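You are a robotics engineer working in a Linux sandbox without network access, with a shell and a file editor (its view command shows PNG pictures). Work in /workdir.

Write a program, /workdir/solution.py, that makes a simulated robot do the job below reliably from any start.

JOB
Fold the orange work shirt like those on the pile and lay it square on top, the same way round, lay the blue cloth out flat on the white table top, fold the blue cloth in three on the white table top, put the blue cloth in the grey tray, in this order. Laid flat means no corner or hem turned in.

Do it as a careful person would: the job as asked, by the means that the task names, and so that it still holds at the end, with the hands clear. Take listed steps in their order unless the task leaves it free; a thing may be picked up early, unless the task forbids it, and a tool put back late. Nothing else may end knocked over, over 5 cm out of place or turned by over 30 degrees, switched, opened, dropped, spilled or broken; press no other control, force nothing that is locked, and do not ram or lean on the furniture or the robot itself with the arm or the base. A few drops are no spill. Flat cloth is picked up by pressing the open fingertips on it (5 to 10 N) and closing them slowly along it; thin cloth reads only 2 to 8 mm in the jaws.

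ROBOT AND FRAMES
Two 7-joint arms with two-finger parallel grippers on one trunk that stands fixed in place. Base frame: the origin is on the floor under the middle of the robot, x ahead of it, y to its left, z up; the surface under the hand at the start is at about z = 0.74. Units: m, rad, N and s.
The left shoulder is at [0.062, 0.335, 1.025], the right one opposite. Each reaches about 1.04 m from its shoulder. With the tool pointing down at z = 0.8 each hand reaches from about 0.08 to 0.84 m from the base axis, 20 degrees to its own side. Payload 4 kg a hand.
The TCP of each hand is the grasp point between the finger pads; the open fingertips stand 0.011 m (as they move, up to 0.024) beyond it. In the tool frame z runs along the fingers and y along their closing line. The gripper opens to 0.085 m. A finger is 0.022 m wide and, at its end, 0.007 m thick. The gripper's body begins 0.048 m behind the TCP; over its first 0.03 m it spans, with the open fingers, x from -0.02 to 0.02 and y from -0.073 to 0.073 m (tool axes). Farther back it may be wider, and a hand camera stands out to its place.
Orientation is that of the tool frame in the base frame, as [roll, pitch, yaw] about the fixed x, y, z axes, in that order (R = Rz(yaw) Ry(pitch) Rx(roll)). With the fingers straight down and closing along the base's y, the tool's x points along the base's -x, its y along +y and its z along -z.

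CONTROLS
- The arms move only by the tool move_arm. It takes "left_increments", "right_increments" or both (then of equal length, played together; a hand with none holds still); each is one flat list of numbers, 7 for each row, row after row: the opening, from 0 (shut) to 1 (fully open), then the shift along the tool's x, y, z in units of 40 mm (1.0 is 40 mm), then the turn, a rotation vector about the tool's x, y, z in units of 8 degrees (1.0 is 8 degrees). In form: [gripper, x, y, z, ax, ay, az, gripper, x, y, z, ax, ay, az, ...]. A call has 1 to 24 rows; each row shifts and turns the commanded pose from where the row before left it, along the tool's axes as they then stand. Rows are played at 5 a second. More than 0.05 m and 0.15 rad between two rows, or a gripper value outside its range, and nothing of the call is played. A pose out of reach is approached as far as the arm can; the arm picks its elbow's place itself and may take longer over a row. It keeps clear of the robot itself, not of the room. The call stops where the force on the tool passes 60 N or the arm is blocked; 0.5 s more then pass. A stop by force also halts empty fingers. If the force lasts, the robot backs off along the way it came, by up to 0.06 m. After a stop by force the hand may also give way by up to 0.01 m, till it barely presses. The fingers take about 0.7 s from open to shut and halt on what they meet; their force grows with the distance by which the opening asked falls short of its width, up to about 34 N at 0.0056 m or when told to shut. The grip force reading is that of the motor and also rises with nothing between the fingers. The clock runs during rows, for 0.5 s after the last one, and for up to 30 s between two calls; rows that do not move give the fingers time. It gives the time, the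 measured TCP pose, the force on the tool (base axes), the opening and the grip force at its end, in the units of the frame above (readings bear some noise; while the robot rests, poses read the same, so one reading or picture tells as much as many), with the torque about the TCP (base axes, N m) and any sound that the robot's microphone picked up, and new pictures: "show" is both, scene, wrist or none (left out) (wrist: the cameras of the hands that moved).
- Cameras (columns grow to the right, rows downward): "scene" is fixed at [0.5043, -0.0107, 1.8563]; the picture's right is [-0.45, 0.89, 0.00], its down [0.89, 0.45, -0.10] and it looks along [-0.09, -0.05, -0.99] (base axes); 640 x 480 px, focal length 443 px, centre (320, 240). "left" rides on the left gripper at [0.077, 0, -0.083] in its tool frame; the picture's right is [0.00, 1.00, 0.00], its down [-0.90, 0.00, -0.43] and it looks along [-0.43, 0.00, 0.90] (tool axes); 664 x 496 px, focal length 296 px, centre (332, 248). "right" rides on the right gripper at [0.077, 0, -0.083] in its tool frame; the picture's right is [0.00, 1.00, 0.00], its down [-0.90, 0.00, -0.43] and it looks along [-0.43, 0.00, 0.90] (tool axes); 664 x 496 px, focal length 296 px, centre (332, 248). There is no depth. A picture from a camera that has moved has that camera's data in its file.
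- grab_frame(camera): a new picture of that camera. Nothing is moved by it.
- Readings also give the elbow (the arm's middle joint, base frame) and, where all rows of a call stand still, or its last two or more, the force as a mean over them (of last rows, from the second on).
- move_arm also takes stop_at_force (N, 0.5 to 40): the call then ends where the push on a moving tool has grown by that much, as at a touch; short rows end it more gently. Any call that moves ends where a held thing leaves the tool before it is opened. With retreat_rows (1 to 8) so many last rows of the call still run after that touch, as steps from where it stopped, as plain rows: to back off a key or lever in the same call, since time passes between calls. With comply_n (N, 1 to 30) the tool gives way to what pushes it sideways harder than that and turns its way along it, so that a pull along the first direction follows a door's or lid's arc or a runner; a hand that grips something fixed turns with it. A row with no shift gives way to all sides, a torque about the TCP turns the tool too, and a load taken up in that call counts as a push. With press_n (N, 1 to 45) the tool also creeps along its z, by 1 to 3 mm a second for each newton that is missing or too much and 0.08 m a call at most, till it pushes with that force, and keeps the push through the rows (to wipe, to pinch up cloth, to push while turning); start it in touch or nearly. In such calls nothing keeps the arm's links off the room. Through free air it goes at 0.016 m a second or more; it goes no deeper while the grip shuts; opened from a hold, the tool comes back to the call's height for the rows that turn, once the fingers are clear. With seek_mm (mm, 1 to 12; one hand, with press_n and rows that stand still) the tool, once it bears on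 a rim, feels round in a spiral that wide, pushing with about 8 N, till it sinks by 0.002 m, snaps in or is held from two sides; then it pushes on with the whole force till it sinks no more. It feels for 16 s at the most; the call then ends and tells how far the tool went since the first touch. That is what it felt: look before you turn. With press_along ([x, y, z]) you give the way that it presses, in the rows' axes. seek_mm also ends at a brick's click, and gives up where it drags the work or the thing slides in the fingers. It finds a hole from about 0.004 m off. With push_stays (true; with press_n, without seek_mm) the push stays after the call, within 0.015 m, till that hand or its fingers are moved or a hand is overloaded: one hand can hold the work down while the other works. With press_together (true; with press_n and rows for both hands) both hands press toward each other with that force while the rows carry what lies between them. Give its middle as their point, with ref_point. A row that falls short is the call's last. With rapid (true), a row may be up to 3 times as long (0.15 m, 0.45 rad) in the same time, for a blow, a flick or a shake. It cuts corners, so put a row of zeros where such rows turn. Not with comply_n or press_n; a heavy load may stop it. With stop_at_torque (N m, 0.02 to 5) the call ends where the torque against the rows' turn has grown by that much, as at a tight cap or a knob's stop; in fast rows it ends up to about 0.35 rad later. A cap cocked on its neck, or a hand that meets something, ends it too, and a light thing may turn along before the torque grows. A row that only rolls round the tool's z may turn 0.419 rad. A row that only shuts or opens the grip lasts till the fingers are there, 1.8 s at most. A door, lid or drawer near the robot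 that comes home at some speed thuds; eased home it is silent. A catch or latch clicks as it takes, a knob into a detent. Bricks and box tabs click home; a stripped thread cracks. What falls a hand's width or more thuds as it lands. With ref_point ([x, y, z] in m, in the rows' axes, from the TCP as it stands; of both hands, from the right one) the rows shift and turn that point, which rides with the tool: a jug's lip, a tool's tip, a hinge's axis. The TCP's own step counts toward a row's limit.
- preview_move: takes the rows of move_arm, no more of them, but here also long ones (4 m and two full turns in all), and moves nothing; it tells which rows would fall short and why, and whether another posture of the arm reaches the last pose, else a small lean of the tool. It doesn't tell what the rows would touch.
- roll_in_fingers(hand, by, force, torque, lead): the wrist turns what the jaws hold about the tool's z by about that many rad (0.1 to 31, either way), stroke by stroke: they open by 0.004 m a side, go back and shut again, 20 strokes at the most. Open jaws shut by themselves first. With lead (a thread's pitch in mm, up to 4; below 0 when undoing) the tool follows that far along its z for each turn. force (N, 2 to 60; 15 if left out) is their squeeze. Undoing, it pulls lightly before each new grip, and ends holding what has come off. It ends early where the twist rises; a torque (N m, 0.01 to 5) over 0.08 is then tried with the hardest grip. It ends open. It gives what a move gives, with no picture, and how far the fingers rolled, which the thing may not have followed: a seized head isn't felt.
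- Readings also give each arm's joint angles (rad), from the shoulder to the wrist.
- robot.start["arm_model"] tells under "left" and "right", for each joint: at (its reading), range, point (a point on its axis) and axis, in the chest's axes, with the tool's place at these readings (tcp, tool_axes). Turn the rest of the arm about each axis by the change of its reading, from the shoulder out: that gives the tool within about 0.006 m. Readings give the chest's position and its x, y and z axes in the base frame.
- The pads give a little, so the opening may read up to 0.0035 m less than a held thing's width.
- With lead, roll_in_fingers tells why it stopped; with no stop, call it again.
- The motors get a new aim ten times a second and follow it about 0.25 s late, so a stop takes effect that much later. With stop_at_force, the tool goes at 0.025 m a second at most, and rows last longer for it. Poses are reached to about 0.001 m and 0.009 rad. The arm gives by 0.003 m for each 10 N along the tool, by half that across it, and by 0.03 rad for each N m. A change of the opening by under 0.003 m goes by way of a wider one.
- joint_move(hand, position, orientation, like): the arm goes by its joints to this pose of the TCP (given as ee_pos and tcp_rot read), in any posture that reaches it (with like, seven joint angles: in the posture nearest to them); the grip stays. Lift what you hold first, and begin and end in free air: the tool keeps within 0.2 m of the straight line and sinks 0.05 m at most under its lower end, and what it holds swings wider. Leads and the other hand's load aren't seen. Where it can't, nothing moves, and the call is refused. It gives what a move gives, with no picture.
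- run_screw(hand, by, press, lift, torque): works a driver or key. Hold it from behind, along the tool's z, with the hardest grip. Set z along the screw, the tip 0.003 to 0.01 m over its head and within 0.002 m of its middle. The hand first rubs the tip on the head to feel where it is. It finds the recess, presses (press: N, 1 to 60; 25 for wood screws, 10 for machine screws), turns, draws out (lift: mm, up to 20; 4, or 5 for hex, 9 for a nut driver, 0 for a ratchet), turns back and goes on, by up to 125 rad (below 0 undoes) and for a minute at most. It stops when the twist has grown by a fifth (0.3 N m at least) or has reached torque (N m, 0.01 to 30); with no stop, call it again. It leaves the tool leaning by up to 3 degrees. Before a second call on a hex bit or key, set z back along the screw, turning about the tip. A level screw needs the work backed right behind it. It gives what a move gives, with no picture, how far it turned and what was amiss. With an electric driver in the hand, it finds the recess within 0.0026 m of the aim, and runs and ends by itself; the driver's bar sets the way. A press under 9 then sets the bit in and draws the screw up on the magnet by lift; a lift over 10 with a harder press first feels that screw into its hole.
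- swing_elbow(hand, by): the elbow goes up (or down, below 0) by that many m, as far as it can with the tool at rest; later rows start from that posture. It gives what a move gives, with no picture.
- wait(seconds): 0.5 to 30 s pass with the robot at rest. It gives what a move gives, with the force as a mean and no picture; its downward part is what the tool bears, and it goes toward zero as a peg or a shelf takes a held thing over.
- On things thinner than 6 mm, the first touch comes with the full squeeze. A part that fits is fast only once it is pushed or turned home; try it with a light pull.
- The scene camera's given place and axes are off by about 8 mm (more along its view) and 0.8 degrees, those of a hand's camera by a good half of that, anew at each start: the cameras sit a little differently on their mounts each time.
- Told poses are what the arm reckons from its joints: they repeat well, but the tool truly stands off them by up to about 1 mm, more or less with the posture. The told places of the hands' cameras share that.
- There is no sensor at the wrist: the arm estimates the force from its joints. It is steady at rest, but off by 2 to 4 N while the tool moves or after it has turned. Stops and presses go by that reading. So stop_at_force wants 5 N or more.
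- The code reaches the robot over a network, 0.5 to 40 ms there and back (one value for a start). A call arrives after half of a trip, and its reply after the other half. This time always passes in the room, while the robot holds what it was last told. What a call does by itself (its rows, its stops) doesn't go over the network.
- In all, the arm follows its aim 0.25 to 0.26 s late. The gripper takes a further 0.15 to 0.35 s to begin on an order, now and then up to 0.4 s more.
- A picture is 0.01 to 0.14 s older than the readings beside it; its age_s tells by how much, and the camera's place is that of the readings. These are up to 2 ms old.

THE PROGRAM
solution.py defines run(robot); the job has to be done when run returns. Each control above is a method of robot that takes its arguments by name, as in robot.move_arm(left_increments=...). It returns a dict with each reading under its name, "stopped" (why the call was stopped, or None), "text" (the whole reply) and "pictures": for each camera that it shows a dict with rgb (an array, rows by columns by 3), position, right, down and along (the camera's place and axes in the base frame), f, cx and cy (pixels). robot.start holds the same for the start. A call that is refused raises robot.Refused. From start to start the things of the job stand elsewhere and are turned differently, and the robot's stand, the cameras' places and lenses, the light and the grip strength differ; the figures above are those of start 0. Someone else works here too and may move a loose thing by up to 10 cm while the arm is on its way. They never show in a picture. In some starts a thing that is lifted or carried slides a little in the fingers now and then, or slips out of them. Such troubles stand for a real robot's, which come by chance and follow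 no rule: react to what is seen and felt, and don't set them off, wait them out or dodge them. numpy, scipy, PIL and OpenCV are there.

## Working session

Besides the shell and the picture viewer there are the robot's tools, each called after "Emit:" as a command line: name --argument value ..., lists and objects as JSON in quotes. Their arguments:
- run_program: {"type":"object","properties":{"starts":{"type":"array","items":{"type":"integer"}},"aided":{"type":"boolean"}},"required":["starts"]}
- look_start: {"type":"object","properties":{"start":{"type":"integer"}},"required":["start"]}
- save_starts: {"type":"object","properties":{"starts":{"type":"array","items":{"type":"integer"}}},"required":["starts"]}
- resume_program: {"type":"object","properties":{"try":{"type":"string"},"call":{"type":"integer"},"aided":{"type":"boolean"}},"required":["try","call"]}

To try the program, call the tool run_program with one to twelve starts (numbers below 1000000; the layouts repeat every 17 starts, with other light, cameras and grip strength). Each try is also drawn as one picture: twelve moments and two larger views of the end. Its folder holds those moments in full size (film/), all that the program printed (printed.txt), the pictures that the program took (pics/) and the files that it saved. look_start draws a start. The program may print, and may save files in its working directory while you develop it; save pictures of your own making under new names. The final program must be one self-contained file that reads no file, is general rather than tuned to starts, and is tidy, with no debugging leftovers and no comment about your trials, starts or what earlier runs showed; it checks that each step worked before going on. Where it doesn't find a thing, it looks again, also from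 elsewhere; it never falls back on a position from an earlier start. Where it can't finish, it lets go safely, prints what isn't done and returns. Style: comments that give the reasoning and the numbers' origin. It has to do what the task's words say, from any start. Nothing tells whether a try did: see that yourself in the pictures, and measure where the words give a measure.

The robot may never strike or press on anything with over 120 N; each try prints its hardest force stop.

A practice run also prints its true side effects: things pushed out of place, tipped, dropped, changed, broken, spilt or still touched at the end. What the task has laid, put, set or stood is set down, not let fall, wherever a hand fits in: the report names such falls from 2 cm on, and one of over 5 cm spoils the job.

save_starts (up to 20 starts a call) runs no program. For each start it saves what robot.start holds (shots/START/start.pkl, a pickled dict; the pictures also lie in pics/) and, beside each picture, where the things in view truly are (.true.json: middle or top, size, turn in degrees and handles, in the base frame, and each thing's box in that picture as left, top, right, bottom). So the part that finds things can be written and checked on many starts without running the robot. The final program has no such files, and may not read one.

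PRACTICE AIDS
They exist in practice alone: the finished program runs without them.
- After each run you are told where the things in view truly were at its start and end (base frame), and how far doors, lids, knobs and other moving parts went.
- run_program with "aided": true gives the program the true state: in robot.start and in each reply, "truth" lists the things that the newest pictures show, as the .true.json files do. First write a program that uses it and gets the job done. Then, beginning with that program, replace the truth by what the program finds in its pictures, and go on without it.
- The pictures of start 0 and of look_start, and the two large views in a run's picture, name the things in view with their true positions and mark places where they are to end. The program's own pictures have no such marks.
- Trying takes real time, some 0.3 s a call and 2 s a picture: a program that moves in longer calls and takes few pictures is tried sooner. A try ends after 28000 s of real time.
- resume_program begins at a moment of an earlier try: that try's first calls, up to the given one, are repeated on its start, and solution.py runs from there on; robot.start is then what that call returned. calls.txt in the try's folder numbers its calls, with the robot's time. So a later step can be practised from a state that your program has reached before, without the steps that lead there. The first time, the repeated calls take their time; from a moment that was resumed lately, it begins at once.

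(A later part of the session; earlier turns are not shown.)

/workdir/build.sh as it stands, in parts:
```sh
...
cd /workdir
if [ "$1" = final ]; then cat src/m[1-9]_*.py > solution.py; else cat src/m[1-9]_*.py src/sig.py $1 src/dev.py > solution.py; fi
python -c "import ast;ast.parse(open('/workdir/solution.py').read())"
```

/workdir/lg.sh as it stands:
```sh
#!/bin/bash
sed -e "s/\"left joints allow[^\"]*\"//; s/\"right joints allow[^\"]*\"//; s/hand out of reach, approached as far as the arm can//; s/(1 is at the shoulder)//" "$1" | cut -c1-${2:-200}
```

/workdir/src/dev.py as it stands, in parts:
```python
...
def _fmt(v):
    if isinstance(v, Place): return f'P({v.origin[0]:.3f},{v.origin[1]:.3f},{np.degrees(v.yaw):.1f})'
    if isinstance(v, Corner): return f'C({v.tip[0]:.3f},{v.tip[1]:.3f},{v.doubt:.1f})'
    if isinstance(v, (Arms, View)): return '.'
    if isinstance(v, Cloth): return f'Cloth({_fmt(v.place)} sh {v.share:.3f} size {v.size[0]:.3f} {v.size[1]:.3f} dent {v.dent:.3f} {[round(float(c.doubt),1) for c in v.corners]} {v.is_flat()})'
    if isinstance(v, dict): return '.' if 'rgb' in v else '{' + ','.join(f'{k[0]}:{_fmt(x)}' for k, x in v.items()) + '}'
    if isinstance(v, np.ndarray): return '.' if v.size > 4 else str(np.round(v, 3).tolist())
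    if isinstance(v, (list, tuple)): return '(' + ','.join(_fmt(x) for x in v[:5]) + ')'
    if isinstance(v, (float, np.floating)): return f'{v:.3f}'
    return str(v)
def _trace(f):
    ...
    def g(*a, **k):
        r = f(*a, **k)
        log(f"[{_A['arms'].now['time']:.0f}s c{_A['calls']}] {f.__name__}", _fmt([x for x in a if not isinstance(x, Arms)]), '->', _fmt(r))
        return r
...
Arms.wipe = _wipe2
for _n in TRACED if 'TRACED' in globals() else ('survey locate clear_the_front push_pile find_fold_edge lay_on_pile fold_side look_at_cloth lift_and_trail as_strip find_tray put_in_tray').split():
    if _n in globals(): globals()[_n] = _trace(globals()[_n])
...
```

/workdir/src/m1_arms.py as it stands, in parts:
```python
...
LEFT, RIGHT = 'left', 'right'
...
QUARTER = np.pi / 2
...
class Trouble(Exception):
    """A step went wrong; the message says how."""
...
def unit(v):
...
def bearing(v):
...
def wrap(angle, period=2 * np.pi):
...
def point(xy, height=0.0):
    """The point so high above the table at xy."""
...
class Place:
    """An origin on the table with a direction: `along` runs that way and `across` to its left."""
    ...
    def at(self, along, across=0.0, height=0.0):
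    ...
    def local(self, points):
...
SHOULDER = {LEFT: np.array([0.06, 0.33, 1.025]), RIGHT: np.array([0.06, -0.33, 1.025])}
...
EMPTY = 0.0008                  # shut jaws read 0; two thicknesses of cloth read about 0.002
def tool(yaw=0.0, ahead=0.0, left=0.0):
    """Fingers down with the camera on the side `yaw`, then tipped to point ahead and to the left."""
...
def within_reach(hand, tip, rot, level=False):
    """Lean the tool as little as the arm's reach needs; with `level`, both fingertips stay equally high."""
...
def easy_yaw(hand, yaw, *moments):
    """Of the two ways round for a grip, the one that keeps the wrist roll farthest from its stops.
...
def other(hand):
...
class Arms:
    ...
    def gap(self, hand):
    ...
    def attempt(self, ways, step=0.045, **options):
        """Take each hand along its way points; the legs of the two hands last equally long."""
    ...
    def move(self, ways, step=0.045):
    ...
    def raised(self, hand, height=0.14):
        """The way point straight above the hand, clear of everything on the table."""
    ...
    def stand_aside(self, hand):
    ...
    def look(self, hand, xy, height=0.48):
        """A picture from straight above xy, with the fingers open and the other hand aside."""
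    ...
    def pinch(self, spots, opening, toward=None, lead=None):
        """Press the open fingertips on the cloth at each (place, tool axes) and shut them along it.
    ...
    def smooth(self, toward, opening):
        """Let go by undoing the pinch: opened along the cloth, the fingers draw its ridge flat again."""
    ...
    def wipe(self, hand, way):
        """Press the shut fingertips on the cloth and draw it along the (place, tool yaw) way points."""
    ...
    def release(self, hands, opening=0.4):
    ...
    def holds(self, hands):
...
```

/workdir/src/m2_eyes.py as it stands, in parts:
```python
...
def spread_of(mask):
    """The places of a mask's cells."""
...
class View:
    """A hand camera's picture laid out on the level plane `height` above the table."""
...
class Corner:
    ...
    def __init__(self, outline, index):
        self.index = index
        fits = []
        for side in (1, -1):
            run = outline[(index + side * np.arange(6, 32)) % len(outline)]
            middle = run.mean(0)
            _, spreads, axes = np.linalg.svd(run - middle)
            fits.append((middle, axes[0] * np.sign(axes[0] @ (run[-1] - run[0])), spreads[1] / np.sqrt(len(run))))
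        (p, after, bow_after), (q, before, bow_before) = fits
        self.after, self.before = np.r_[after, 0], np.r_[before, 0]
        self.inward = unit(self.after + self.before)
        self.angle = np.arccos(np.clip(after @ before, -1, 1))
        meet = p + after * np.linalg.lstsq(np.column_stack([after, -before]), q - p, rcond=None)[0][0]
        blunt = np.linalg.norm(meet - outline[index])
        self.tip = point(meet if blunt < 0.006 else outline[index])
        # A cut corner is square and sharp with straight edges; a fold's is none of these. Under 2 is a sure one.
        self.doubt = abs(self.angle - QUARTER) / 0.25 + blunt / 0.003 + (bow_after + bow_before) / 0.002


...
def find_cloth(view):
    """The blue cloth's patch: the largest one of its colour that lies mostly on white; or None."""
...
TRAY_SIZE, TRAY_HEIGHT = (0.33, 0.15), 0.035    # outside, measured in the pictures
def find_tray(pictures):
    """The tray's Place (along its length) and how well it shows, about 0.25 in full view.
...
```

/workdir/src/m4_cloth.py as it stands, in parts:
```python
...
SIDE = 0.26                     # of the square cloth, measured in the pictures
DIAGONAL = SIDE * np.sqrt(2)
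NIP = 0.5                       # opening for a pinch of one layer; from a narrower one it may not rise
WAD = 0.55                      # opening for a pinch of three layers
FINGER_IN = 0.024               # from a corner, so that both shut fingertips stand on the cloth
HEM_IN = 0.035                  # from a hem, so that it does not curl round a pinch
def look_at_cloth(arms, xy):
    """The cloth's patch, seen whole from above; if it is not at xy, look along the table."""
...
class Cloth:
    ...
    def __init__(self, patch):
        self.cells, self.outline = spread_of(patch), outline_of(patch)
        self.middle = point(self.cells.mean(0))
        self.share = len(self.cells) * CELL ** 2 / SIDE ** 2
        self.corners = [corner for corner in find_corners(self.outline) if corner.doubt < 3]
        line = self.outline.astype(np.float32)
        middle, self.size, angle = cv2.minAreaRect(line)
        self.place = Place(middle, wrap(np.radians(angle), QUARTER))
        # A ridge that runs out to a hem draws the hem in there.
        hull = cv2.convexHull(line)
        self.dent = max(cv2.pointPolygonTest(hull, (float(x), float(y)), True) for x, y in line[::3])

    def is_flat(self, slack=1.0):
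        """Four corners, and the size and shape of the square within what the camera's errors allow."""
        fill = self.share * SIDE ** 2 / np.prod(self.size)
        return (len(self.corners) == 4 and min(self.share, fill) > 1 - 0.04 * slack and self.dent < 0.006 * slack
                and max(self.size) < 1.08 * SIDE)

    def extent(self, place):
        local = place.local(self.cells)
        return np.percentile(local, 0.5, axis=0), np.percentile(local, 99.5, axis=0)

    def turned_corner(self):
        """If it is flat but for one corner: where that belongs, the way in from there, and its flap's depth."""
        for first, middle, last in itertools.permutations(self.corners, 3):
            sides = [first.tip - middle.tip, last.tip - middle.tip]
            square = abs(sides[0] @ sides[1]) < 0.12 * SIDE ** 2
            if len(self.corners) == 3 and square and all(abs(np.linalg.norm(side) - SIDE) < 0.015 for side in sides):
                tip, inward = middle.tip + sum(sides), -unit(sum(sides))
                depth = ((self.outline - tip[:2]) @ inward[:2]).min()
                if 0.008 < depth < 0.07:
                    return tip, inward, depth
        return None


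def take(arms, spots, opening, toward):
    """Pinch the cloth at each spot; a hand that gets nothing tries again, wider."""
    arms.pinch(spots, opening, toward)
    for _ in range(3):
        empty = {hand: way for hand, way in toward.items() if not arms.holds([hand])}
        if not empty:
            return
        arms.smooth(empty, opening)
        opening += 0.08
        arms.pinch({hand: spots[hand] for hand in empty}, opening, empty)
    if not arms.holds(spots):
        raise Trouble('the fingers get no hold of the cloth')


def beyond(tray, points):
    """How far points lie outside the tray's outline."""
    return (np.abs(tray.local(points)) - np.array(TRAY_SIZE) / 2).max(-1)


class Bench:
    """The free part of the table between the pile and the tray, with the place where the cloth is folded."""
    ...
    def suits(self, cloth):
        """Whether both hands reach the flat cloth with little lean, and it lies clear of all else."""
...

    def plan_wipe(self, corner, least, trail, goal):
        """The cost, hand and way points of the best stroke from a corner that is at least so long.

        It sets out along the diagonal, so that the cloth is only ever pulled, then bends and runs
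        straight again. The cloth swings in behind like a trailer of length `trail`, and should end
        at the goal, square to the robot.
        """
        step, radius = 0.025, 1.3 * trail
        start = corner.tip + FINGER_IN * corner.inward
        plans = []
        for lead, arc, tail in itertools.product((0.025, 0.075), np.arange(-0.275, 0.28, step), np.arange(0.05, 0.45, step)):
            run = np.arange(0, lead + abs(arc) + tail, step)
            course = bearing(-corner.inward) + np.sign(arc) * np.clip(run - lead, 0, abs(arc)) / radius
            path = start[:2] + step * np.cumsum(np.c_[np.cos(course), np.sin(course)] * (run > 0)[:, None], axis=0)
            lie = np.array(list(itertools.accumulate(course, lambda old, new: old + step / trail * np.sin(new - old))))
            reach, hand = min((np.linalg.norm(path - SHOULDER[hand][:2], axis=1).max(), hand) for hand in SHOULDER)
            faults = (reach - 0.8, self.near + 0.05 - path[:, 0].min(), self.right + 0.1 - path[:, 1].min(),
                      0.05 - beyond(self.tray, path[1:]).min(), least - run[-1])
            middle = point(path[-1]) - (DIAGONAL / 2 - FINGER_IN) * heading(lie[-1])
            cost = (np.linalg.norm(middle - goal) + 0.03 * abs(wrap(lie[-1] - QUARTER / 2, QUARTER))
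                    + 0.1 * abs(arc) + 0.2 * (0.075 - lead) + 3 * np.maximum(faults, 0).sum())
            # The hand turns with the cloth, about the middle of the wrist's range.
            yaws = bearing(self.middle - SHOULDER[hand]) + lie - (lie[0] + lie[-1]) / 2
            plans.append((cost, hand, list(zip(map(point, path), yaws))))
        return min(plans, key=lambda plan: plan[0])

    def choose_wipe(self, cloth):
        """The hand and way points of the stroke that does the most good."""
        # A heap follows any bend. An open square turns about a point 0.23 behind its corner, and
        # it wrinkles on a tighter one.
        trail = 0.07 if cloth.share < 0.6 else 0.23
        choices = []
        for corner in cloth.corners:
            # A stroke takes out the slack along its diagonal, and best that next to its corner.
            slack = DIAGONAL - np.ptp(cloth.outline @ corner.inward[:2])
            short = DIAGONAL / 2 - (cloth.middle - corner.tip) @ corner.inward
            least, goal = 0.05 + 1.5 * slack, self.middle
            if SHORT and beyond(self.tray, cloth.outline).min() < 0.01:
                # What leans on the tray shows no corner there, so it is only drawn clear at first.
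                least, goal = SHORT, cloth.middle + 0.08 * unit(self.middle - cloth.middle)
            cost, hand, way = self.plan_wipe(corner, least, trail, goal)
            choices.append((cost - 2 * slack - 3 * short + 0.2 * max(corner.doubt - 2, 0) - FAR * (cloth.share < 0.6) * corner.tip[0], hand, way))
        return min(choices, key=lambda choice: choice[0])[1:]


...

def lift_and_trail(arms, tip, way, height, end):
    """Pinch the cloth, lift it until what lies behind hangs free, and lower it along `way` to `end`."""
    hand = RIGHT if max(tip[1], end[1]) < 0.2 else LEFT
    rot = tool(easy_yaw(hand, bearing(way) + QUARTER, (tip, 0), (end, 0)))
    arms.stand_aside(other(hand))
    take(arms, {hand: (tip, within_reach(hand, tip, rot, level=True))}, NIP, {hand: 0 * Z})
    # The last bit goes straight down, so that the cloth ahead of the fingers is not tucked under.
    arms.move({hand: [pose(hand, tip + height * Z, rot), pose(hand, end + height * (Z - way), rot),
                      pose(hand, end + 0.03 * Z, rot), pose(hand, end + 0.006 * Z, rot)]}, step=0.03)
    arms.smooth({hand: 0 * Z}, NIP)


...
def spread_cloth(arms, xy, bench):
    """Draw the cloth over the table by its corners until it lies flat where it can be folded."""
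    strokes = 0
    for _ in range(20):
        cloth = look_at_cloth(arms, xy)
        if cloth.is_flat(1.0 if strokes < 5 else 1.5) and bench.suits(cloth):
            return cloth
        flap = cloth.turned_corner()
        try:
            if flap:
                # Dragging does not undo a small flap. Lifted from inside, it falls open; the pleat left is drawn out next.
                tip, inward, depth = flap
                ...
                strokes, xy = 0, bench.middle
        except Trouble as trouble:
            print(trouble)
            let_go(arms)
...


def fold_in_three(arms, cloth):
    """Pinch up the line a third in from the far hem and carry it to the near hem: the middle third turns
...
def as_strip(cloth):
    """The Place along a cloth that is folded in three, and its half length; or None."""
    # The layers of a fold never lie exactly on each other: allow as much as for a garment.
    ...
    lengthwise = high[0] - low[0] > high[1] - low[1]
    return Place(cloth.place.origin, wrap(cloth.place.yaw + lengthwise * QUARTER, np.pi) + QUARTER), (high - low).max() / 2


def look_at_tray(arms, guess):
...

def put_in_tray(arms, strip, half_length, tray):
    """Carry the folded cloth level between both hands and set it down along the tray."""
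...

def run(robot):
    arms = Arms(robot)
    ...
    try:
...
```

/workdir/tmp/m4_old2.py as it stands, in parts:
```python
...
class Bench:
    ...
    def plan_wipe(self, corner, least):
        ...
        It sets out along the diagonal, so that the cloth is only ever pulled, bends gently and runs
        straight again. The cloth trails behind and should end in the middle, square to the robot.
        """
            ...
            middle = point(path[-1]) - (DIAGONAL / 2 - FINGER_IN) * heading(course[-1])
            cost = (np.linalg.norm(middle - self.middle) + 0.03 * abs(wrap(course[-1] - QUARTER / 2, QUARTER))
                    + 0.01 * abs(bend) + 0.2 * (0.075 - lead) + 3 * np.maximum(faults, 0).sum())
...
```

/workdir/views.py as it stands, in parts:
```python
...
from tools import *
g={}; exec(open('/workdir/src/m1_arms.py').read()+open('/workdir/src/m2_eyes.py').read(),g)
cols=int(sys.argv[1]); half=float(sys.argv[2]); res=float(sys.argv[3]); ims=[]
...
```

```bash
cd /workdir && python - <<'EOF'
s=open('src/m4_cloth.py').read()
def between(a,b): return s[s.index(a):s.index(b)]
s=s.replace("NIP = 0.5                       # opening for a pinch of one layer; from a narrower one it may not rise\nWAD = 0.55                      # opening for a pinch of three layers\n",
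"NIP = 0.42                      # opening for a pinch of one layer, which then rises in a single ridge\nWAD = 0.9                       # only a pinch of nearly its whole width takes all layers of the folded cloth\nWAD_GAP = 0.0047                # six thicknesses in the jaws read more than this, four less\n")
s=s.replace(between("    def is_flat(self","    def extent(self"),'''        # How far the outline falls short of the enclosing rectangle's worst corner, and which that is.
        tips = [point(xy) for xy in cv2.boxPoints((middle, self.size, angle))]
        self.missing, self.worst = max(((((self.outline - tip[:2]) @ unit(self.place.origin - tip)[:2]).min(), tip)
                                        for tip in tips), key=lambda item: item[0])

    def is_flat(self, slack=1.0):
        """The size and shape of the square, within what the camera's errors and the weave's give allow."""
        return (min(self.size) > 0.97 * SIDE and np.ptp(self.size) < 0.008 * slack
                and self.missing < 0.011 * slack and self.dent < 0.006 * slack)

''').replace("line[::3])\n\n        # How far","line[::3])\n        # How far")
s=s.replace(between("    def turned_corner(self)","def take(arms"),"\n")
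s=s.replace(between("def take(arms","def beyond("),'''def take(arms, spots, opening, toward=None, least=EMPTY):
    """Pinch the cloth at each spot; a hand that gets less than it should undoes that and tries again, wider."""
    short = toward or dict.fromkeys(spots, 0 * Z)
    for wider in (0.0, 0.08, 0.16, 0.24):
        arms.pinch({hand: spots[hand] for hand in short}, min(1.0, opening + wider), short)
        short = {hand: way for hand, way in short.items() if arms.gap(hand) < least}
        if not short:
            return
        arms.smooth(short, min(1.0, opening + wider))
    raise Trouble('the fingers get no hold of the cloth')


''')
s=s.replace(between("            least, goal = 0.05 + 1.5 * slack","def lift_and_trail"),'''            # While much is hidden, the pull from a corner whose hems already lie straight runs through all of it.
            gain = 2 * slack + 3 * short + 2 * corner.straight * (cloth.share < 0.85)
            cost, hand, way = self.plan_wipe(corner, 0.05 + 1.5 * slack, trail)
            choices.append((cost - gain + 0.2 * max(corner.doubt - 2, 0), hand, way))
        return min(choices, key=lambda choice: choice[0])[1:]


''')
s=s.replace("def plan_wipe(self, corner, least, trail, goal):","def plan_wipe(self, corner, least, trail):").replace("        at the goal, square to the robot.","        in the middle, square to the robot.").replace("np.linalg.norm(middle - goal)","np.linalg.norm(middle - self.middle)")
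s=s.replace("level=True))}, NIP, {hand: 0 * Z})\n    # The last","level=True))}, NIP)\n    # The last")
s=s.replace(between("    strokes = 0\n    for _ in range(20):","        except Trouble as trouble:\n            print(trouble)"),'''    before, idle = None, 0
    for count in range(24):
        cloth = look_at_cloth(arms, xy)
        flat = cloth.is_flat(1.0 if count < 12 else 1.5)
        if flat and bench.suits(cloth):
            return cloth
        gained = before is None or cloth.share > before.share + 0.03 or cloth.missing < before.missing - 0.008
        before, idle = cloth, 0 if flat or gained else idle + 1
        try:
            if cloth.corners and idle < 2:
                hand, way = bench.choose_wipe(cloth)
                arms.stand_aside(other(hand))
                arms.wipe(hand, way)
                xy = way[-1][0] + DIAGONAL / 2 * unit(way[-2][0] - way[-1][0])
            elif cloth.share > 0.85:
                # Dragging does not undo a small flap. Lifted from inside, it falls open; the pleat left is drawn out next.
                inward, reach = unit(cloth.middle - cloth.worst), 2 * max(cloth.missing, 0.025) + 0.035
                before, xy = None, cloth.middle
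                lift_and_trail(arms, cloth.worst + reach * inward, inward, reach + 0.01, cloth.worst + 1.6 * reach * inward)
            else:
                # Hung from its outermost point and trailed over the table, the cloth shows other corners.
                edge = point(cloth.outline[np.argmax(np.linalg.norm(cloth.outline - cloth.middle[:2], axis=1))])
                way = unit(edge - cloth.middle)
                before, xy = None, bench.middle
                lift_and_trail(arms, edge - 0.04 * way, way, DIAGONAL, bench.middle + 0.14 * way)
''')
s=s.replace(between("def put_in_tray(","def run(robot):"),'''def slide_tray(arms, tray, goal):
    """Draw the tray to the goal by the middle of a long wall, and see where it then stands."""
    for _ in range(3):
        wall = min((tray.across * side * (TRAY_SIZE[1] / 2 - 0.002) for side in (1, -1)),
                   key=lambda wall: np.linalg.norm(tray.origin + wall - SHOULDER[LEFT] - 0.2 * X))
        start, end = tray.origin + wall + 0.019 * Z, goal + wall + 0.019 * Z
        rot = within_reach(LEFT, start, tool(easy_yaw(LEFT, tray.yaw, (start, 0), (end, 0))))
        arms.stand_aside(RIGHT)
        arms.move({LEFT: [arms.raised(LEFT), (start + 0.08 * Z, rot, 0.45), (start + 0.03 * Z, rot, 0.45)]})
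        # A finger that comes down on the rim ends this move, and the tray is looked at again.
        if not arms.attempt({LEFT: [(start, rot, 0.45)]}, 0.01, stop_at_force=10):
            arms.move({LEFT: [(start, rot, 0.0)] * 2})
            if arms.holds([LEFT]):
                arms.move({LEFT: [(end, rot, 0.0)]}, 0.02)
            arms.release([LEFT], 0.35)
        tray, _ = look_at_tray(arms, Place(arms.tip(LEFT) - wall, tray.yaw))
        if np.linalg.norm(tray.origin - goal) < 0.02:
            return tray
    raise Trouble('the tray would not slide')


GRIP = SIDE / 2 - 0.04          # the folded cloth is held this far from its middle
ENDS = {LEFT: GRIP, RIGHT: -GRIP}


def facing(tray):
    """The tray's Place, pointing away from the end that the right hand reaches more easily."""
    return Place(tray.origin, wrap(tray.yaw - 1.05, np.pi) + 1.05)


def loading_spot(tray, cloth, bench):
    """The nearest place for the tray at which both hands reach into it all but upright."""
    def cost(shift):
        moved = facing(Place(tray.origin[:2] + shift, tray.yaw))
        # A lean along the tray does no harm, and 0.3 rad of it brings the wrist 0.1 nearer.
        reach = max(min(np.linalg.norm((moved.at(along + lean) - SHOULDER[hand])[:2]) for lean in (-0.1, 0, 0.1))
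                    for hand, along in ENDS.items())
        room = min(beyond(Place(tray.origin[:2] + share * shift, tray.yaw), cloth.outline).min() for share in (0.5, 1))
        near = moved.origin[0] - np.abs([moved.along[0], moved.across[0]]) @ TRAY_SIZE / 2
        return np.linalg.norm(shift) + 10 * np.maximum([reach - 0.705, 0.02 - room, bench.near - near], 0).sum()

    shifts = map(np.array, itertools.product(np.arange(-10, 5) * 0.025, np.arange(-14, 1) * 0.025))
    return point(tray.origin[:2] + min(shifts, key=cost))


def put_in_tray(arms, strip, tray):
    """Gather both ends of the folded cloth, carry it level, and smooth the ends out again in the tray."""
    tray = facing(tray)
    by = wrap(tray.yaw - strip.yaw)
    yaws = {hand: easy_yaw(hand, strip.yaw, (strip.at(along), 0), (tray.at(along), by)) - strip.yaw
            for hand, along in ENDS.items()}

    def grip(hand, place, height=0.0):
        tip = place.at(ENDS[hand], 0, height)
        return tip, within_reach(hand, tip, tool(place.yaw + yaws[hand]), level=True)

    def carry(way, step):
        arms.move({hand: [(*grip(hand, *at), None) for at in way] for hand in ENDS}, step)
        if not arms.holds(ENDS):
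            raise Trouble('the cloth slipped from the fingers')

    take(arms, {hand: grip(hand, strip) for hand in ENDS}, WAD, least=WAD_GAP)
    between = [Place(strip.origin + s * (tray.origin - strip.origin), strip.yaw + s * by) for s in (0.25, 0.5, 0.75, 1)]
    carry([(strip, 0.09)] + [(place, 0.12) for place in between], 0.035)
    # The cloth hides part of the tray from here, so only a clear shift of the tray is believed.
    seen, score = find_tray([arms.picture(hand) for hand in ENDS])
    if score > 0.1 and np.linalg.norm(seen.origin - tray.origin) > 0.03:
        tray = Place(seen.origin, tray.yaw + wrap(seen.yaw - tray.yaw, np.pi))
        carry([(tray, 0.12)], 0.035)
    carry([(tray, 0.014)], 0.02)
    arms.smooth(dict.fromkeys(ENDS, 0 * Z), WAD)


def do_cloth(arms, pile):
    picture = arms.look(LEFT, (0.45, 0.24), 0.52)
    patch = find_cloth(View(picture))
    xy = spread_of(patch).mean(0) if patch is not None else (0.45, 0.1)
    tray, _ = find_tray([picture])
    bench = Bench(pile, tray)
    cloth = spread_cloth(arms, xy, bench)
    fold_in_three(arms, cloth)
    cloth = look_at_cloth(arms, cloth.middle)
    if as_strip(cloth) is None:
        raise Trouble('the cloth is not folded in three')
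    home, _ = look_at_tray(arms, tray)
    tray, spot = home, loading_spot(home, cloth, bench)
    if np.linalg.norm(spot - home.origin) > 0.01:
        tray = slide_tray(arms, tray, spot)
    put_in_tray(arms, as_strip(cloth), tray)
    tray, _ = look_at_tray(arms, tray)
    if np.linalg.norm(tray.origin - home.origin) > 0.02:
        slide_tray(arms, tray, home.origin)


''')
s=s.replace('''    """The Place along a cloth that is folded in three, and its half length; or None."""''','''    """The Place along a cloth that is folded in three, pointing to the left; or None."""''').replace(" + QUARTER), (high - low).max() / 2"," + QUARTER)")
open('src/m4_cloth.py','w').write(s)
s=open('src/m2_eyes.py').read()
s=s.replace("""        # A cut corner is square and sharp""","""        # How far the shorter of its two edges runs straight.
        rays = [Place(self.tip, bearing(edge)).local(outline).T for edge in (after, before)]
        self.straight = 0.001 * min(np.sum((along > 0) & (np.abs(across) < 0.1 * along + 0.003)) for along, across in rays)
        # A cut corner is square and sharp""").replace("        self.index = index\n","")
open('src/m2_eyes.py','w').write(s)
s=open('src/dev.py').read()
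s=s.replace("as_strip find_tray put_in_tray","find_tray loading_spot slide_tray put_in_tray").replace("dent {v.dent:.3f}","dent {v.dent:.3f} miss {v.missing:.3f}").replace("for x in a if not isinstance(x, Arms)","for x in a if not isinstance(x, (Arms, Cloth, Bench, list))")
open('src/dev.py','w').write(s)
EOF
cp src/noshirt.py src/v3.py; ./build.sh src/v3.py; python t_flat.py 21 | tail -22
```

```text
0.93 0.763 021_start10  v04 c4 share 0.956 fill 0.915 dent 0.021 False False
0.93 0.764 023_start44  v10 c4 share 0.982 fill 0.911 dent 0.016 False False
0.93 0.764 023_start44  v13 c4 share 0.981 fill 0.910 dent 0.016 False False
0.93 0.764 023_start44  v15 c4 share 0.983 fill 0.912 dent 0.016 False False
0.93 0.764 023_start44  v17 c4 share 0.985 fill 0.912 dent 0.016 False False
0.96 0.769 023_start44  v20 c4 share 1.026 fill 0.946 dent 0.003 False False
0.98 0.750 021_start1   v05 c4 share 1.002 fill 0.953 dent 0.004 False False
0.98 0.751 023_start28  v03 c4 share 1.010 fill 0.977 dent 0.006 True True
0.98 0.756 021_start2   v03 c4 share 0.975 fill 0.969 dent 0.015 False False
0.98 0.756 021_start2   v04 c4 share 0.977 fill 0.969 dent 0.014 False False
0.99 0.746 021_start0   v03 c4 share 1.013 fill 0.980 dent 0.003 True True
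0.99 0.746 023_start23  v04 c4 share 1.029 fill 0.972 dent 0.004 False True
1.00 0.745 023_start23  v05 c4 share 1.040 fill 0.982 dent 0.003 True True
1.00 0.746 021_start1   v06 c4 share 1.032 fill 0.969 dent 0.003 False True
1.00 0.746 021_start1   v07 c4 share 1.035 fill 0.971 dent 0.003 True True
1.00 0.746 023_start35  v05 c4 share 1.003 fill 0.977 dent 0.003 True True
1.00 0.750 021_start10  v10 c4 share 0.958 fill 0.918 dent 0.006 False False
1.00 0.750 021_start10  v11 c4 share 1.038 fill 0.988 dent 0.004 True True
```

Emit:
run_program --starts '[37,44,36,28]' --aided true

```text
start 37: the program ran to its end; ended at 89 s after 33 calls; force stops 0; side effects: none; picture: runs/032_start37/film.png
truly, at the start (base frame, m): orange work shirt middle [0.645, -0.3, 0.742], its own corners (two of the hem, then the upper outer ends) [[0.278, -0.051, 0.742], [0.278, -0.549, 0.742], [0.827, -0.662, 0.741], [0.827, 0.062, 0.741]], the middle of its top edge [0.959, -0.3, 0.742], 100% lying open; blue cloth middle [0.419, 0.107, 0.753], its own corners [[0.337, 0.182, 0.742], [0.384, 0.105, 0.741], [0.396, -0.016, 0.741], [0.552, 0.087, 0.741]], 43% lying open; white table top top [0.63, -0.3, 0.74], turned -90.0 degrees; wash tray top [0.714, 0.315, 0.744], turned 138.0 degrees; grey tray middle [0.714, 0.315, 0.757], turned 138.0 degrees
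truly, at the end (base frame, m): blue cloth middle [0.373, -0.072, 0.743], its own corners [[0.39, -0.213, 0.741], [0.441, 0.041, 0.741], [0.328, 0.068, 0.741], [0.297, -0.191, 0.741]], 43% lying open; white table top top [0.63, -0.3, 0.74], turned -90.0 degrees; wash tray top [0.714, 0.315, 0.744], turned 138.0 degrees; grey tray middle [0.714, 0.315, 0.757], turned 138.0 degrees
Not done: the cloth is not folded in three

start 44: the program ran to its end; ended at 203 s after 54 calls; force stops 0; side effects: none; picture: runs/032_start44/film.png
truly, at the start (base frame, m): orange work shirt middle [0.595, -0.25, 0.742], its own corners (two of the hem, then the upper outer ends) [[0.228, -0.001, 0.742], [0.228, -0.499, 0.742], [0.777, -0.612, 0.741], [0.777, 0.112, 0.741]], the middle of its top edge [0.909, -0.25, 0.742], 100% lying open; blue cloth middle [0.368, 0.157, 0.754], its own corners [[0.287, 0.232, 0.742], [0.334, 0.155, 0.741], [0.346, 0.034, 0.741], [0.442, 0.134, 0.787]], 39% lying open; white table top top [0.58, -0.25, 0.74], turned -90.0 degrees; wash tray top [0.53, 0.23, 0.744], turned -90.0 degrees; grey tray middle [0.53, 0.23, 0.757], turned -90.0 degrees
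truly, at the end (base frame, m): orange work shirt middle [0.772, -0.798, 0.771], its own corners (two of the hem, then the upper outer ends) [[0.691, -0.556, 0.755], [0.686, -0.668, 0.742], [0.794, -0.83, 0.741], [0.802, -0.622, 0.745]], the middle of its top edge [0.856, -0.851, 0.744], 22% lying open; blue cloth middle [0.531, 0.232, 0.751], its own corners [[0.454, 0.333, 0.745], [0.526, 0.095, 0.745], [0.592, 0.108, 0.756], [0.552, 0.364, 0.745]], 34% lying open; white table top top [0.58, -0.25, 0.74], turned -90.0 degrees; wash tray top [0.535, 0.238, 0.744], turned -84.0 degrees; grey tray middle [0.535, 0.238, 0.757], turned -84.0 degrees; folded orange work shirt middle [0.387, -0.686, 0.769], turned -89.0 degrees; folded orange work shirt middle [0.405, -0.693, 0.749], turned -91.0 degrees

start 36: the program ran to its end; ended at 154 s after 53 calls; force stops 0; side effects: none; picture: runs/032_start36/film.png
truly, at the start (base frame, m): orange work shirt middle [0.595, -0.25, 0.742], its own corners (two of the hem, then the upper outer ends) [[0.228, -0.001, 0.742], [0.228, -0.499, 0.742], [0.777, -0.612, 0.741], [0.777, 0.112, 0.741]], the middle of its top edge [0.909, -0.25, 0.742], 100% lying open; blue cloth middle [0.369, 0.157, 0.753], its own corners [[0.287, 0.232, 0.742], [0.334, 0.155, 0.741], [0.346, 0.034, 0.741], [0.502, 0.137, 0.741]], 43% lying open; white table top top [0.58, -0.25, 0.74], turned -90.0 degrees; wash tray top [0.591, 0.444, 0.744], turned -172.0 degrees; grey tray middle [0.591, 0.444, 0.757], turned -172.0 degrees
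truly, at the end (base frame, m): orange work shirt middle [0.758, -0.706, 0.772], its own corners (two of the hem, then the upper outer ends) [[0.733, -0.543, 0.752], [0.552, -0.549, 0.742], [0.765, -0.566, 0.741], [0.794, -0.61, 0.754]], the middle of its top edge [0.858, -0.817, 0.742], 19% lying open; blue cloth middle [0.584, 0.441, 0.748], its own corners [[0.453, 0.386, 0.746], [0.716, 0.409, 0.749], [0.708, 0.506, 0.745], [0.455, 0.487, 0.748]], 39% lying open; white table top top [0.58, -0.25, 0.74], turned -90.0 degrees; wash tray top [0.588, 0.443, 0.744], turned -174.0 degrees; grey tray middle [0.588, 0.443, 0.757], turned -174.0 degrees; folded orange work shirt middle [0.387, -0.686, 0.769], turned -89.0 degrees; folded orange work shirt middle [0.405, -0.693, 0.749], turned -91.0 degrees

start 28: the program ran to its end; ended at 187 s after 51 calls; force stops 0; side effects: wash tray was pushed out of place; picture: runs/032_start28/film.png
truly, at the start (base frame, m): orange work shirt middle [0.595, -0.25, 0.742], its own corners (two of the hem, then the upper outer ends) [[0.228, -0.001, 0.742], [0.228, -0.499, 0.742], [0.777, -0.612, 0.741], [0.777, 0.112, 0.741]], the middle of its top edge [0.909, -0.25, 0.742], 100% lying open; blue cloth middle [0.369, 0.157, 0.753], its own corners [[0.287, 0.232, 0.742], [0.334, 0.155, 0.741], [0.346, 0.034, 0.741], [0.502, 0.137, 0.741]], 43% lying open; white table top top [0.58, -0.25, 0.74], turned -90.0 degrees; wash tray top [0.754, 0.329, 0.744], turned 61.0 degrees
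truly, at the end (base frame, m): orange work shirt middle [0.786, -0.777, 0.769], its own corners (two of the hem, then the upper outer ends) [[0.747, -0.535, 0.749], [0.599, -0.603, 0.742], [0.782, -0.719, 0.741], [0.801, -0.705, 0.741]], the middle of its top edge [0.866, -0.766, 0.748], 22% lying open; blue cloth middle [0.392, -0.103, 0.749], its own corners [[0.443, -0.217, 0.742], [0.387, 0.026, 0.747], [0.314, 0.002, 0.741], [0.374, -0.228, 0.742]], 32% lying open; white table top top [0.58, -0.25, 0.74], turned -90.0 degrees; wash tray top [0.672, 0.312, 0.744], turned 64.0 degrees
Not done: the fingers get no hold of the cloth
```

```bash
cd /workdir && for d in runs/032_*; do echo "== $d"; ./lg.sh $d/log.txt 170 | tail -n +5; done
```

```text
== runs/032_start28
[37s c11] look_at_cloth ([0.383, 0.153]) -> Cloth(P(0.387,0.160,25.4) sh 0.413 size 0.177 0.217 dent 0.058 miss 0.054 [1.2, 0.8] False)
[49s c15] wipe l [[0.47, 0.14], [0.56, 0.1], [0.56, 0.0], [0.48, -0.06], [0.4, -0.12], [0.34, -0.16]]
  v03 r CLOTH own[[0.576,-0.139],[0.516,0.114],[0.265,0.062],[0.315,-0.188]] top0.751 open0.98 tray[0.754,0.329]61.0
[53s c17] look_at_cloth ([0.489, -0.058, 0.74]) -> Cloth(P(0.420,-0.044,11.1) sh 1.011 size 0.265 0.265 dent 0.007 miss 0.010 [1.0, 0.7, 1.5, 1.0] False)
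[59s c20] wipe r [[0.55, -0.13], [0.62, -0.17]]
  v04 r CLOTH own[[0.639,-0.175],[0.57,0.08],[0.318,0.021],[0.378,-0.233]] top0.746 open1.0 
[62s c22] look_at_cloth ([0.46, -0.074, 0.74]) -> Cloth(P(0.477,-0.082,12.9) sh 1.034 size 0.267 0.266 dent 0.003 miss 0.009 [1.1, 0.9, 1.3, 1.3] True)
  stroke 0.42>0.00 l[0.499, 0.018, 0.743] gap 1.9 r[0.542, -0.164, 0.743] gap 2.4 3.3s
  v05 r CLOTH own[[0.46,-0.212,0.763],[0.394,0.037,0.746],[0.317,0.019],[0.368,-0.235]] top0.765 open0.37 
[79s c28] look_at_cloth ([0.478, -0.082, 0.74]) -> Cloth(P(0.391,-0.104,11.0) sh 0.369 size 0.099 0.274 dent 0.007 miss 0.011 [1.1, 2.5, 1.4, 1.0] False)
  v06 l CLOTH own[[0.46,-0.212,0.763],[0.394,0.037,0.746],[0.317,0.019],[0.368,-0.235]] top0.765 open0.37 
[82s c30] find_tray () -> (P(0.745,0.332,64.0),0.126)
[82s c30] loading_spot (P(0.745,0.332,64.0)) -> [0.67, 0.307, 0.74]
  v07 l CLOTH own[[0.46,-0.212,0.763],[0.394,0.037,0.746],[0.317,0.019],[0.368,-0.235]] top0.765 open0.37 tray[0.672,0.312]64.0
[94s c37] find_tray () -> (P(0.668,0.314,64.0),0.149)
[94s c37] slide_tray (P(0.745,0.332,64.0),[0.67, 0.307, 0.74]) -> P(0.668,0.314,64.0)
  stroke 0.90>0.00 l[0.373, -0.014, 0.746] gap 4.1 r[0.41, -0.195, 0.743] gap 7.3 27.6s
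  stroke 0.00>0.90 l[0.373, -0.014, 0.746] gap 76.4 5.1s
  stroke 0.98>0.00 l[0.374, -0.02, 0.77] gap 1.9 12.9s
  stroke 0.00>0.98 l[0.374, -0.02, 0.77] gap 83.2 5.4s
  stroke 1.00>0.00 l[0.374, -0.016, 0.767] gap 1.9 8.5s
  stroke 0.00>1.00 l[0.374, -0.017, 0.767] gap 85.3 8.3s
  stroke 1.00>0.00 l[0.374, -0.017, 0.766] gap 2.4 5.7s
  stroke 0.00>1.00 l[0.373, -0.017, 0.767] gap 85.3 5.7s
real 575
== runs/032_start36
[38s c11] look_at_cloth ([0.386, 0.157]) -> Cloth(P(0.370,0.158,38.6) sh 0.411 size 0.178 0.214 dent 0.057 miss 0.048 [1.5, 1.1] False)
[49s c15] wipe l [[0.47, 0.14], [0.57, 0.13], [0.62, 0.05], [0.58, -0.04], [0.52, -0.12], [0.47, -0.18]]
  v03 r CLOTH own[[0.686,-0.071],[0.547,0.148],[0.326,0.017],[0.457,-0.204]] top0.75 open0.99 tray[0.591,0.444]-172.0
  v04 r CLOTH own[[0.686,-0.071],[0.547,0.148],[0.326,0.017],[0.457,-0.204]] top0.75 open0.99 
[55s c19] look_at_cloth ([0.586, -0.032, 0.74]) -> Cloth(P(0.503,-0.026,31.7) sh 1.015 size 0.265 0.265 dent 0.006 miss 0.009 [0.8, 1.0, 1.5, 1.0] True)
  stroke 0.42>0.00 l[0.489, 0.075, 0.742] gap 2.5 r[0.59, -0.085, 0.742] gap 1.5 3.4s
  v05 r CLOTH own[[0.539,-0.169,0.746],[0.399,0.05,0.759],[0.315,0.016],[0.443,-0.213]] top0.766 open0.39 
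[74s c26] look_at_cloth ([0.503, -0.025, 0.74]) -> Cloth(P(0.421,-0.077,31.0) sh 0.391 size 0.104 0.278 dent 0.006 miss 0.014 [0.9, 1.2, 1.0, 1.3] False)
  v06 l CLOTH own[[0.539,-0.169,0.746],[0.399,0.05,0.759],[0.315,0.016],[0.443,-0.213]] top0.766 open0.39 
[77s c28] find_tray () -> (P(0.592,0.444,7.0),0.174)
[77s c28] loading_spot (P(0.592,0.444,7.0)) -> [0.517, 0.344, 0.74]
  v07 l CLOTH own[[0.539,-0.169,0.746],[0.399,0.05,0.759],[0.315,0.016],[0.443,-0.213]] top0.766 open0.39 tray[0.517,0.344]-174.0
[88s c35] find_tray () -> (P(0.520,0.350,6.0),0.207)
[88s c35] slide_tray (P(0.592,0.444,7.0),[0.517, 0.344, 0.74]) -> P(0.520,0.350,6.0)
  !c37 ['stopped in row 9 (left hand): the held thing left the tool; the commanded pose is now the measured one'] [ 0.376 -0.     0.761] [ 0.471 -0.152  0.762]
  holds [6.1, 6.5]
  v08 l CLOTH own[[0.386,0.319,0.829],[0.636,0.344,0.847],[0.635,0.379,0.829],[0.398,0.35,0.824]] top0.888 open0.11 
  v09 r CLOTH own[[0.386,0.319,0.829],[0.636,0.345,0.847],[0.636,0.379,0.829],[0.399,0.349,0.824]] top0.888 open0.11 
[116s c41] find_tray () -> (P(0.529,0.345,7.0),0.144)
  stroke 0.00>0.90 l[0.612, 0.359, 0.736] gap 78.1 12.5s
  stroke 0.00>0.90 r[0.428, 0.341, 0.74] gap 77.5 5.6s
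[137s c44] put_in_tray (P(0.421,-0.077,121.0),P(0.520,0.350,6.0)) -> None
  v10 l CLOTH own[[0.382,0.286,0.746],[0.645,0.312,0.748],[0.637,0.408,0.745],[0.384,0.388,0.748]] top0.758 open0.38 
[143s c46] find_tray () -> (P(0.520,0.350,6.0),0.197)
  v11 l CLOTH own[[0.453,0.386,0.746],[0.716,0.409,0.749],[0.708,0.506,0.745],[0.455,0.487,0.748]] top0.757 open0.39 tray[0.588,0.443]-174.0
[154s c53] find_tray () -> (P(0.588,0.444,5.0),0.179)
[154s c53] slide_tray (P(0.520,0.350,6.0),[0.592, 0.444, 0.74]) -> P(0.588,0.444,5.0)
real 461
== runs/032_start37
[37s c11] look_at_cloth ([0.435, 0.099]) -> Cloth(P(0.419,0.104,39.2) sh 0.422 size 0.181 0.217 dent 0.058 miss 0.049 [1.1, 0.7] False)
[54s c16] wipe r [[0.53, 0.09], [0.62, 0.08], [0.68, -0.0], [0.63, -0.09], [0.53, -0.1], [0.43, -0.11], [0.33, -0.12], [0.31, -0.12]]
  v03 r CLOTH own[[0.536,-0.181],[0.572,0.077],[0.318,0.118],[0.278,-0.128]] top0.754 open0.97 tray[0.714,0.315]138.0
  v04 r CLOTH own[[0.536,-0.181],[0.572,0.077],[0.318,0.118],[0.278,-0.128]] top0.754 open0.97 
[60s c20] look_at_cloth ([0.488, -0.104, 0.74]) -> Cloth(P(0.431,-0.030,-8.4) sh 1.020 size 0.269 0.266 dent 0.011 miss 0.012 [1.0, 1.4, 1.4, 1.2] False)
[67s c23] wipe r [[0.53, -0.16], [0.57, -0.22]]
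  v05 r CLOTH own[[0.582,-0.237],[0.611,0.026],[0.356,0.063],[0.319,-0.193]] top0.748 open1.0 
[70s c25] look_at_cloth ([0.459, -0.073, 0.74]) -> Cloth(P(0.472,-0.084,-7.8) sh 1.051 size 0.269 0.268 dent 0.004 miss 0.009 [1.2, 1.3, 1.3, 1.2] True)
  stroke 0.42>0.00 l[0.53, 0.005, 0.743] gap 4.8 r[0.499, -0.187, 0.742] gap 3.3 3.3s
  v06 r CLOTH own[[0.39,-0.213],[0.441,0.041],[0.328,0.068],[0.297,-0.191]] top0.767 open0.43 
[87s c31] look_at_cloth ([0.472, -0.085, 0.74]) -> Cloth(P(0.373,-0.069,-6.5) sh 0.446 size 0.278 0.120 dent 0.006 miss 0.012 [1.1, 1.5, 1.2] False)
real 235
== runs/032_start44
[37s c11] look_at_cloth ([0.375, 0.147]) -> Cloth(P(0.381,0.150,25.6) sh 0.387 size 0.162 0.217 dent 0.059 miss 0.043 [1.4] False)
[50s c15] wipe r [[0.36, 0.05], [0.34, -0.04], [0.4, -0.11], [0.49, -0.17], [0.57, -0.23], [0.59, -0.24]]
  v03 r CLOTH own[[0.298,-0.051],[0.394,-0.119],[0.604,-0.255],[0.552,0.003]] top0.774 open0.75 
[54s c17] look_at_cloth ([0.438, -0.138, 0.74]) -> Cloth(P(0.451,-0.147,11.6) sh 0.784 size 0.265 0.275 dent 0.005 miss 0.124 [1.8, 1.5, 1.2] False)
[65s c21] wipe l [[0.54, -0.02], [0.6, 0.06], [0.68, 0.12], [0.7, 0.13]]
  v04 l CLOTH own[[0.468,0.081],[0.494,-0.139],[0.756,-0.114],[0.712,0.148]] top0.77 open0.89 tray[0.537,0.256]-85.0
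[69s c23] look_at_cloth ([0.557, 0.024, 0.74]) -> Cloth(P(0.605,-0.007,8.1) sh 0.880 size 0.261 0.260 dent 0.025 miss 0.029 [1.2, 1.8, 1.3, 1.3] False)
[79s c27] wipe r [[0.51, -0.12], [0.45, -0.2], [0.37, -0.27], [0.35, -0.28]]
  v05 r CLOTH own[[0.336,-0.032],[0.337,-0.296],[0.601,-0.296],[0.596,-0.034]] top0.746 open1.0 
[82s c29] look_at_cloth ([0.495, -0.166, 0.74]) -> Cloth(P(0.466,-0.165,0.4) sh 1.055 size 0.271 0.269 dent 0.004 miss 0.008 [1.2, 2.1, 1.4, 0.8] True)
  stroke 0.42>0.00 l[0.506, -0.069, 0.742] gap 2.0 r[0.51, -0.262, 0.743] gap 2.4 3.3s
  v06 r CLOTH own[[0.318,-0.039],[0.347,-0.297],[0.414,-0.298,0.768],[0.416,-0.04]] top0.773 open0.36 
[99s c35] look_at_cloth ([0.465, -0.166, 0.74]) -> Cloth(P(0.376,-0.172,5.1) sh 0.356 size 0.099 0.279 dent 0.004 miss 0.014 [1.8, 1.4, 1.4] False)
  v07 l CLOTH own[[0.318,-0.039],[0.347,-0.297],[0.414,-0.298,0.768],[0.416,-0.04]] top0.773 open0.36 
[101s c37] find_tray () -> (P(0.533,0.251,96.0),0.141)
[101s c37] loading_spot (P(0.533,0.251,96.0)) -> [0.534, 0.251, 0.74]
  stroke 0.90>0.00 l[0.368, -0.079, 0.748] gap 8.4 r[0.385, -0.263, 0.742] gap 6.8 37.3s
  holds [5.2, 6.0]
  v08 l CLOTH own[[0.486,0.366,0.775],[0.549,0.126,0.828],[0.562,0.132,0.88],[0.537,0.376,0.844]] top0.901 open0.17 
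  v09 r CLOTH own[[0.489,0.367,0.774],[0.549,0.126,0.828],[0.562,0.132,0.88],[0.537,0.376,0.844]] top0.901 open0.17 
[147s c42] find_tray () -> (P(0.547,0.282,98.0),0.089)
  stroke 0.00>0.90 l[0.523, 0.342, 0.747] gap 76.4 r[0.545, 0.159, 0.727] gap 83.2 34.1s
[184s c44] put_in_tray (P(0.376,-0.172,95.1),P(0.533,0.251,96.0)) -> None
  !c45 ['stopped in row 3 (right hand): the held thing left the tool; the commanded pose is now the measured one'] [0.528 0.335 0.815] [0.534 0.158 0.772]
  v10 l CLOTH own[[0.451,0.352,0.745],[0.515,0.113,0.745],[0.583,0.124,0.755],[0.55,0.38,0.745]] top0.776 open0.35 tray[0.53,0.255]-85.0
[190s c47] find_tray () -> (P(0.524,0.269,96.0),0.123)
  v11 l CLOTH own[[0.454,0.333,0.745],[0.526,0.095,0.745],[0.592,0.108,0.756],[0.552,0.364,0.745]] top0.776 open0.34 tray[0.535,0.238]-84.0
[203s c54] find_tray () -> (P(0.529,0.251,97.0),0.119)
[203s c54] slide_tray (P(0.524,0.269,96.0),[0.534, 0.251, 0.74]) -> P(0.529,0.251,97.0)
real 576
```

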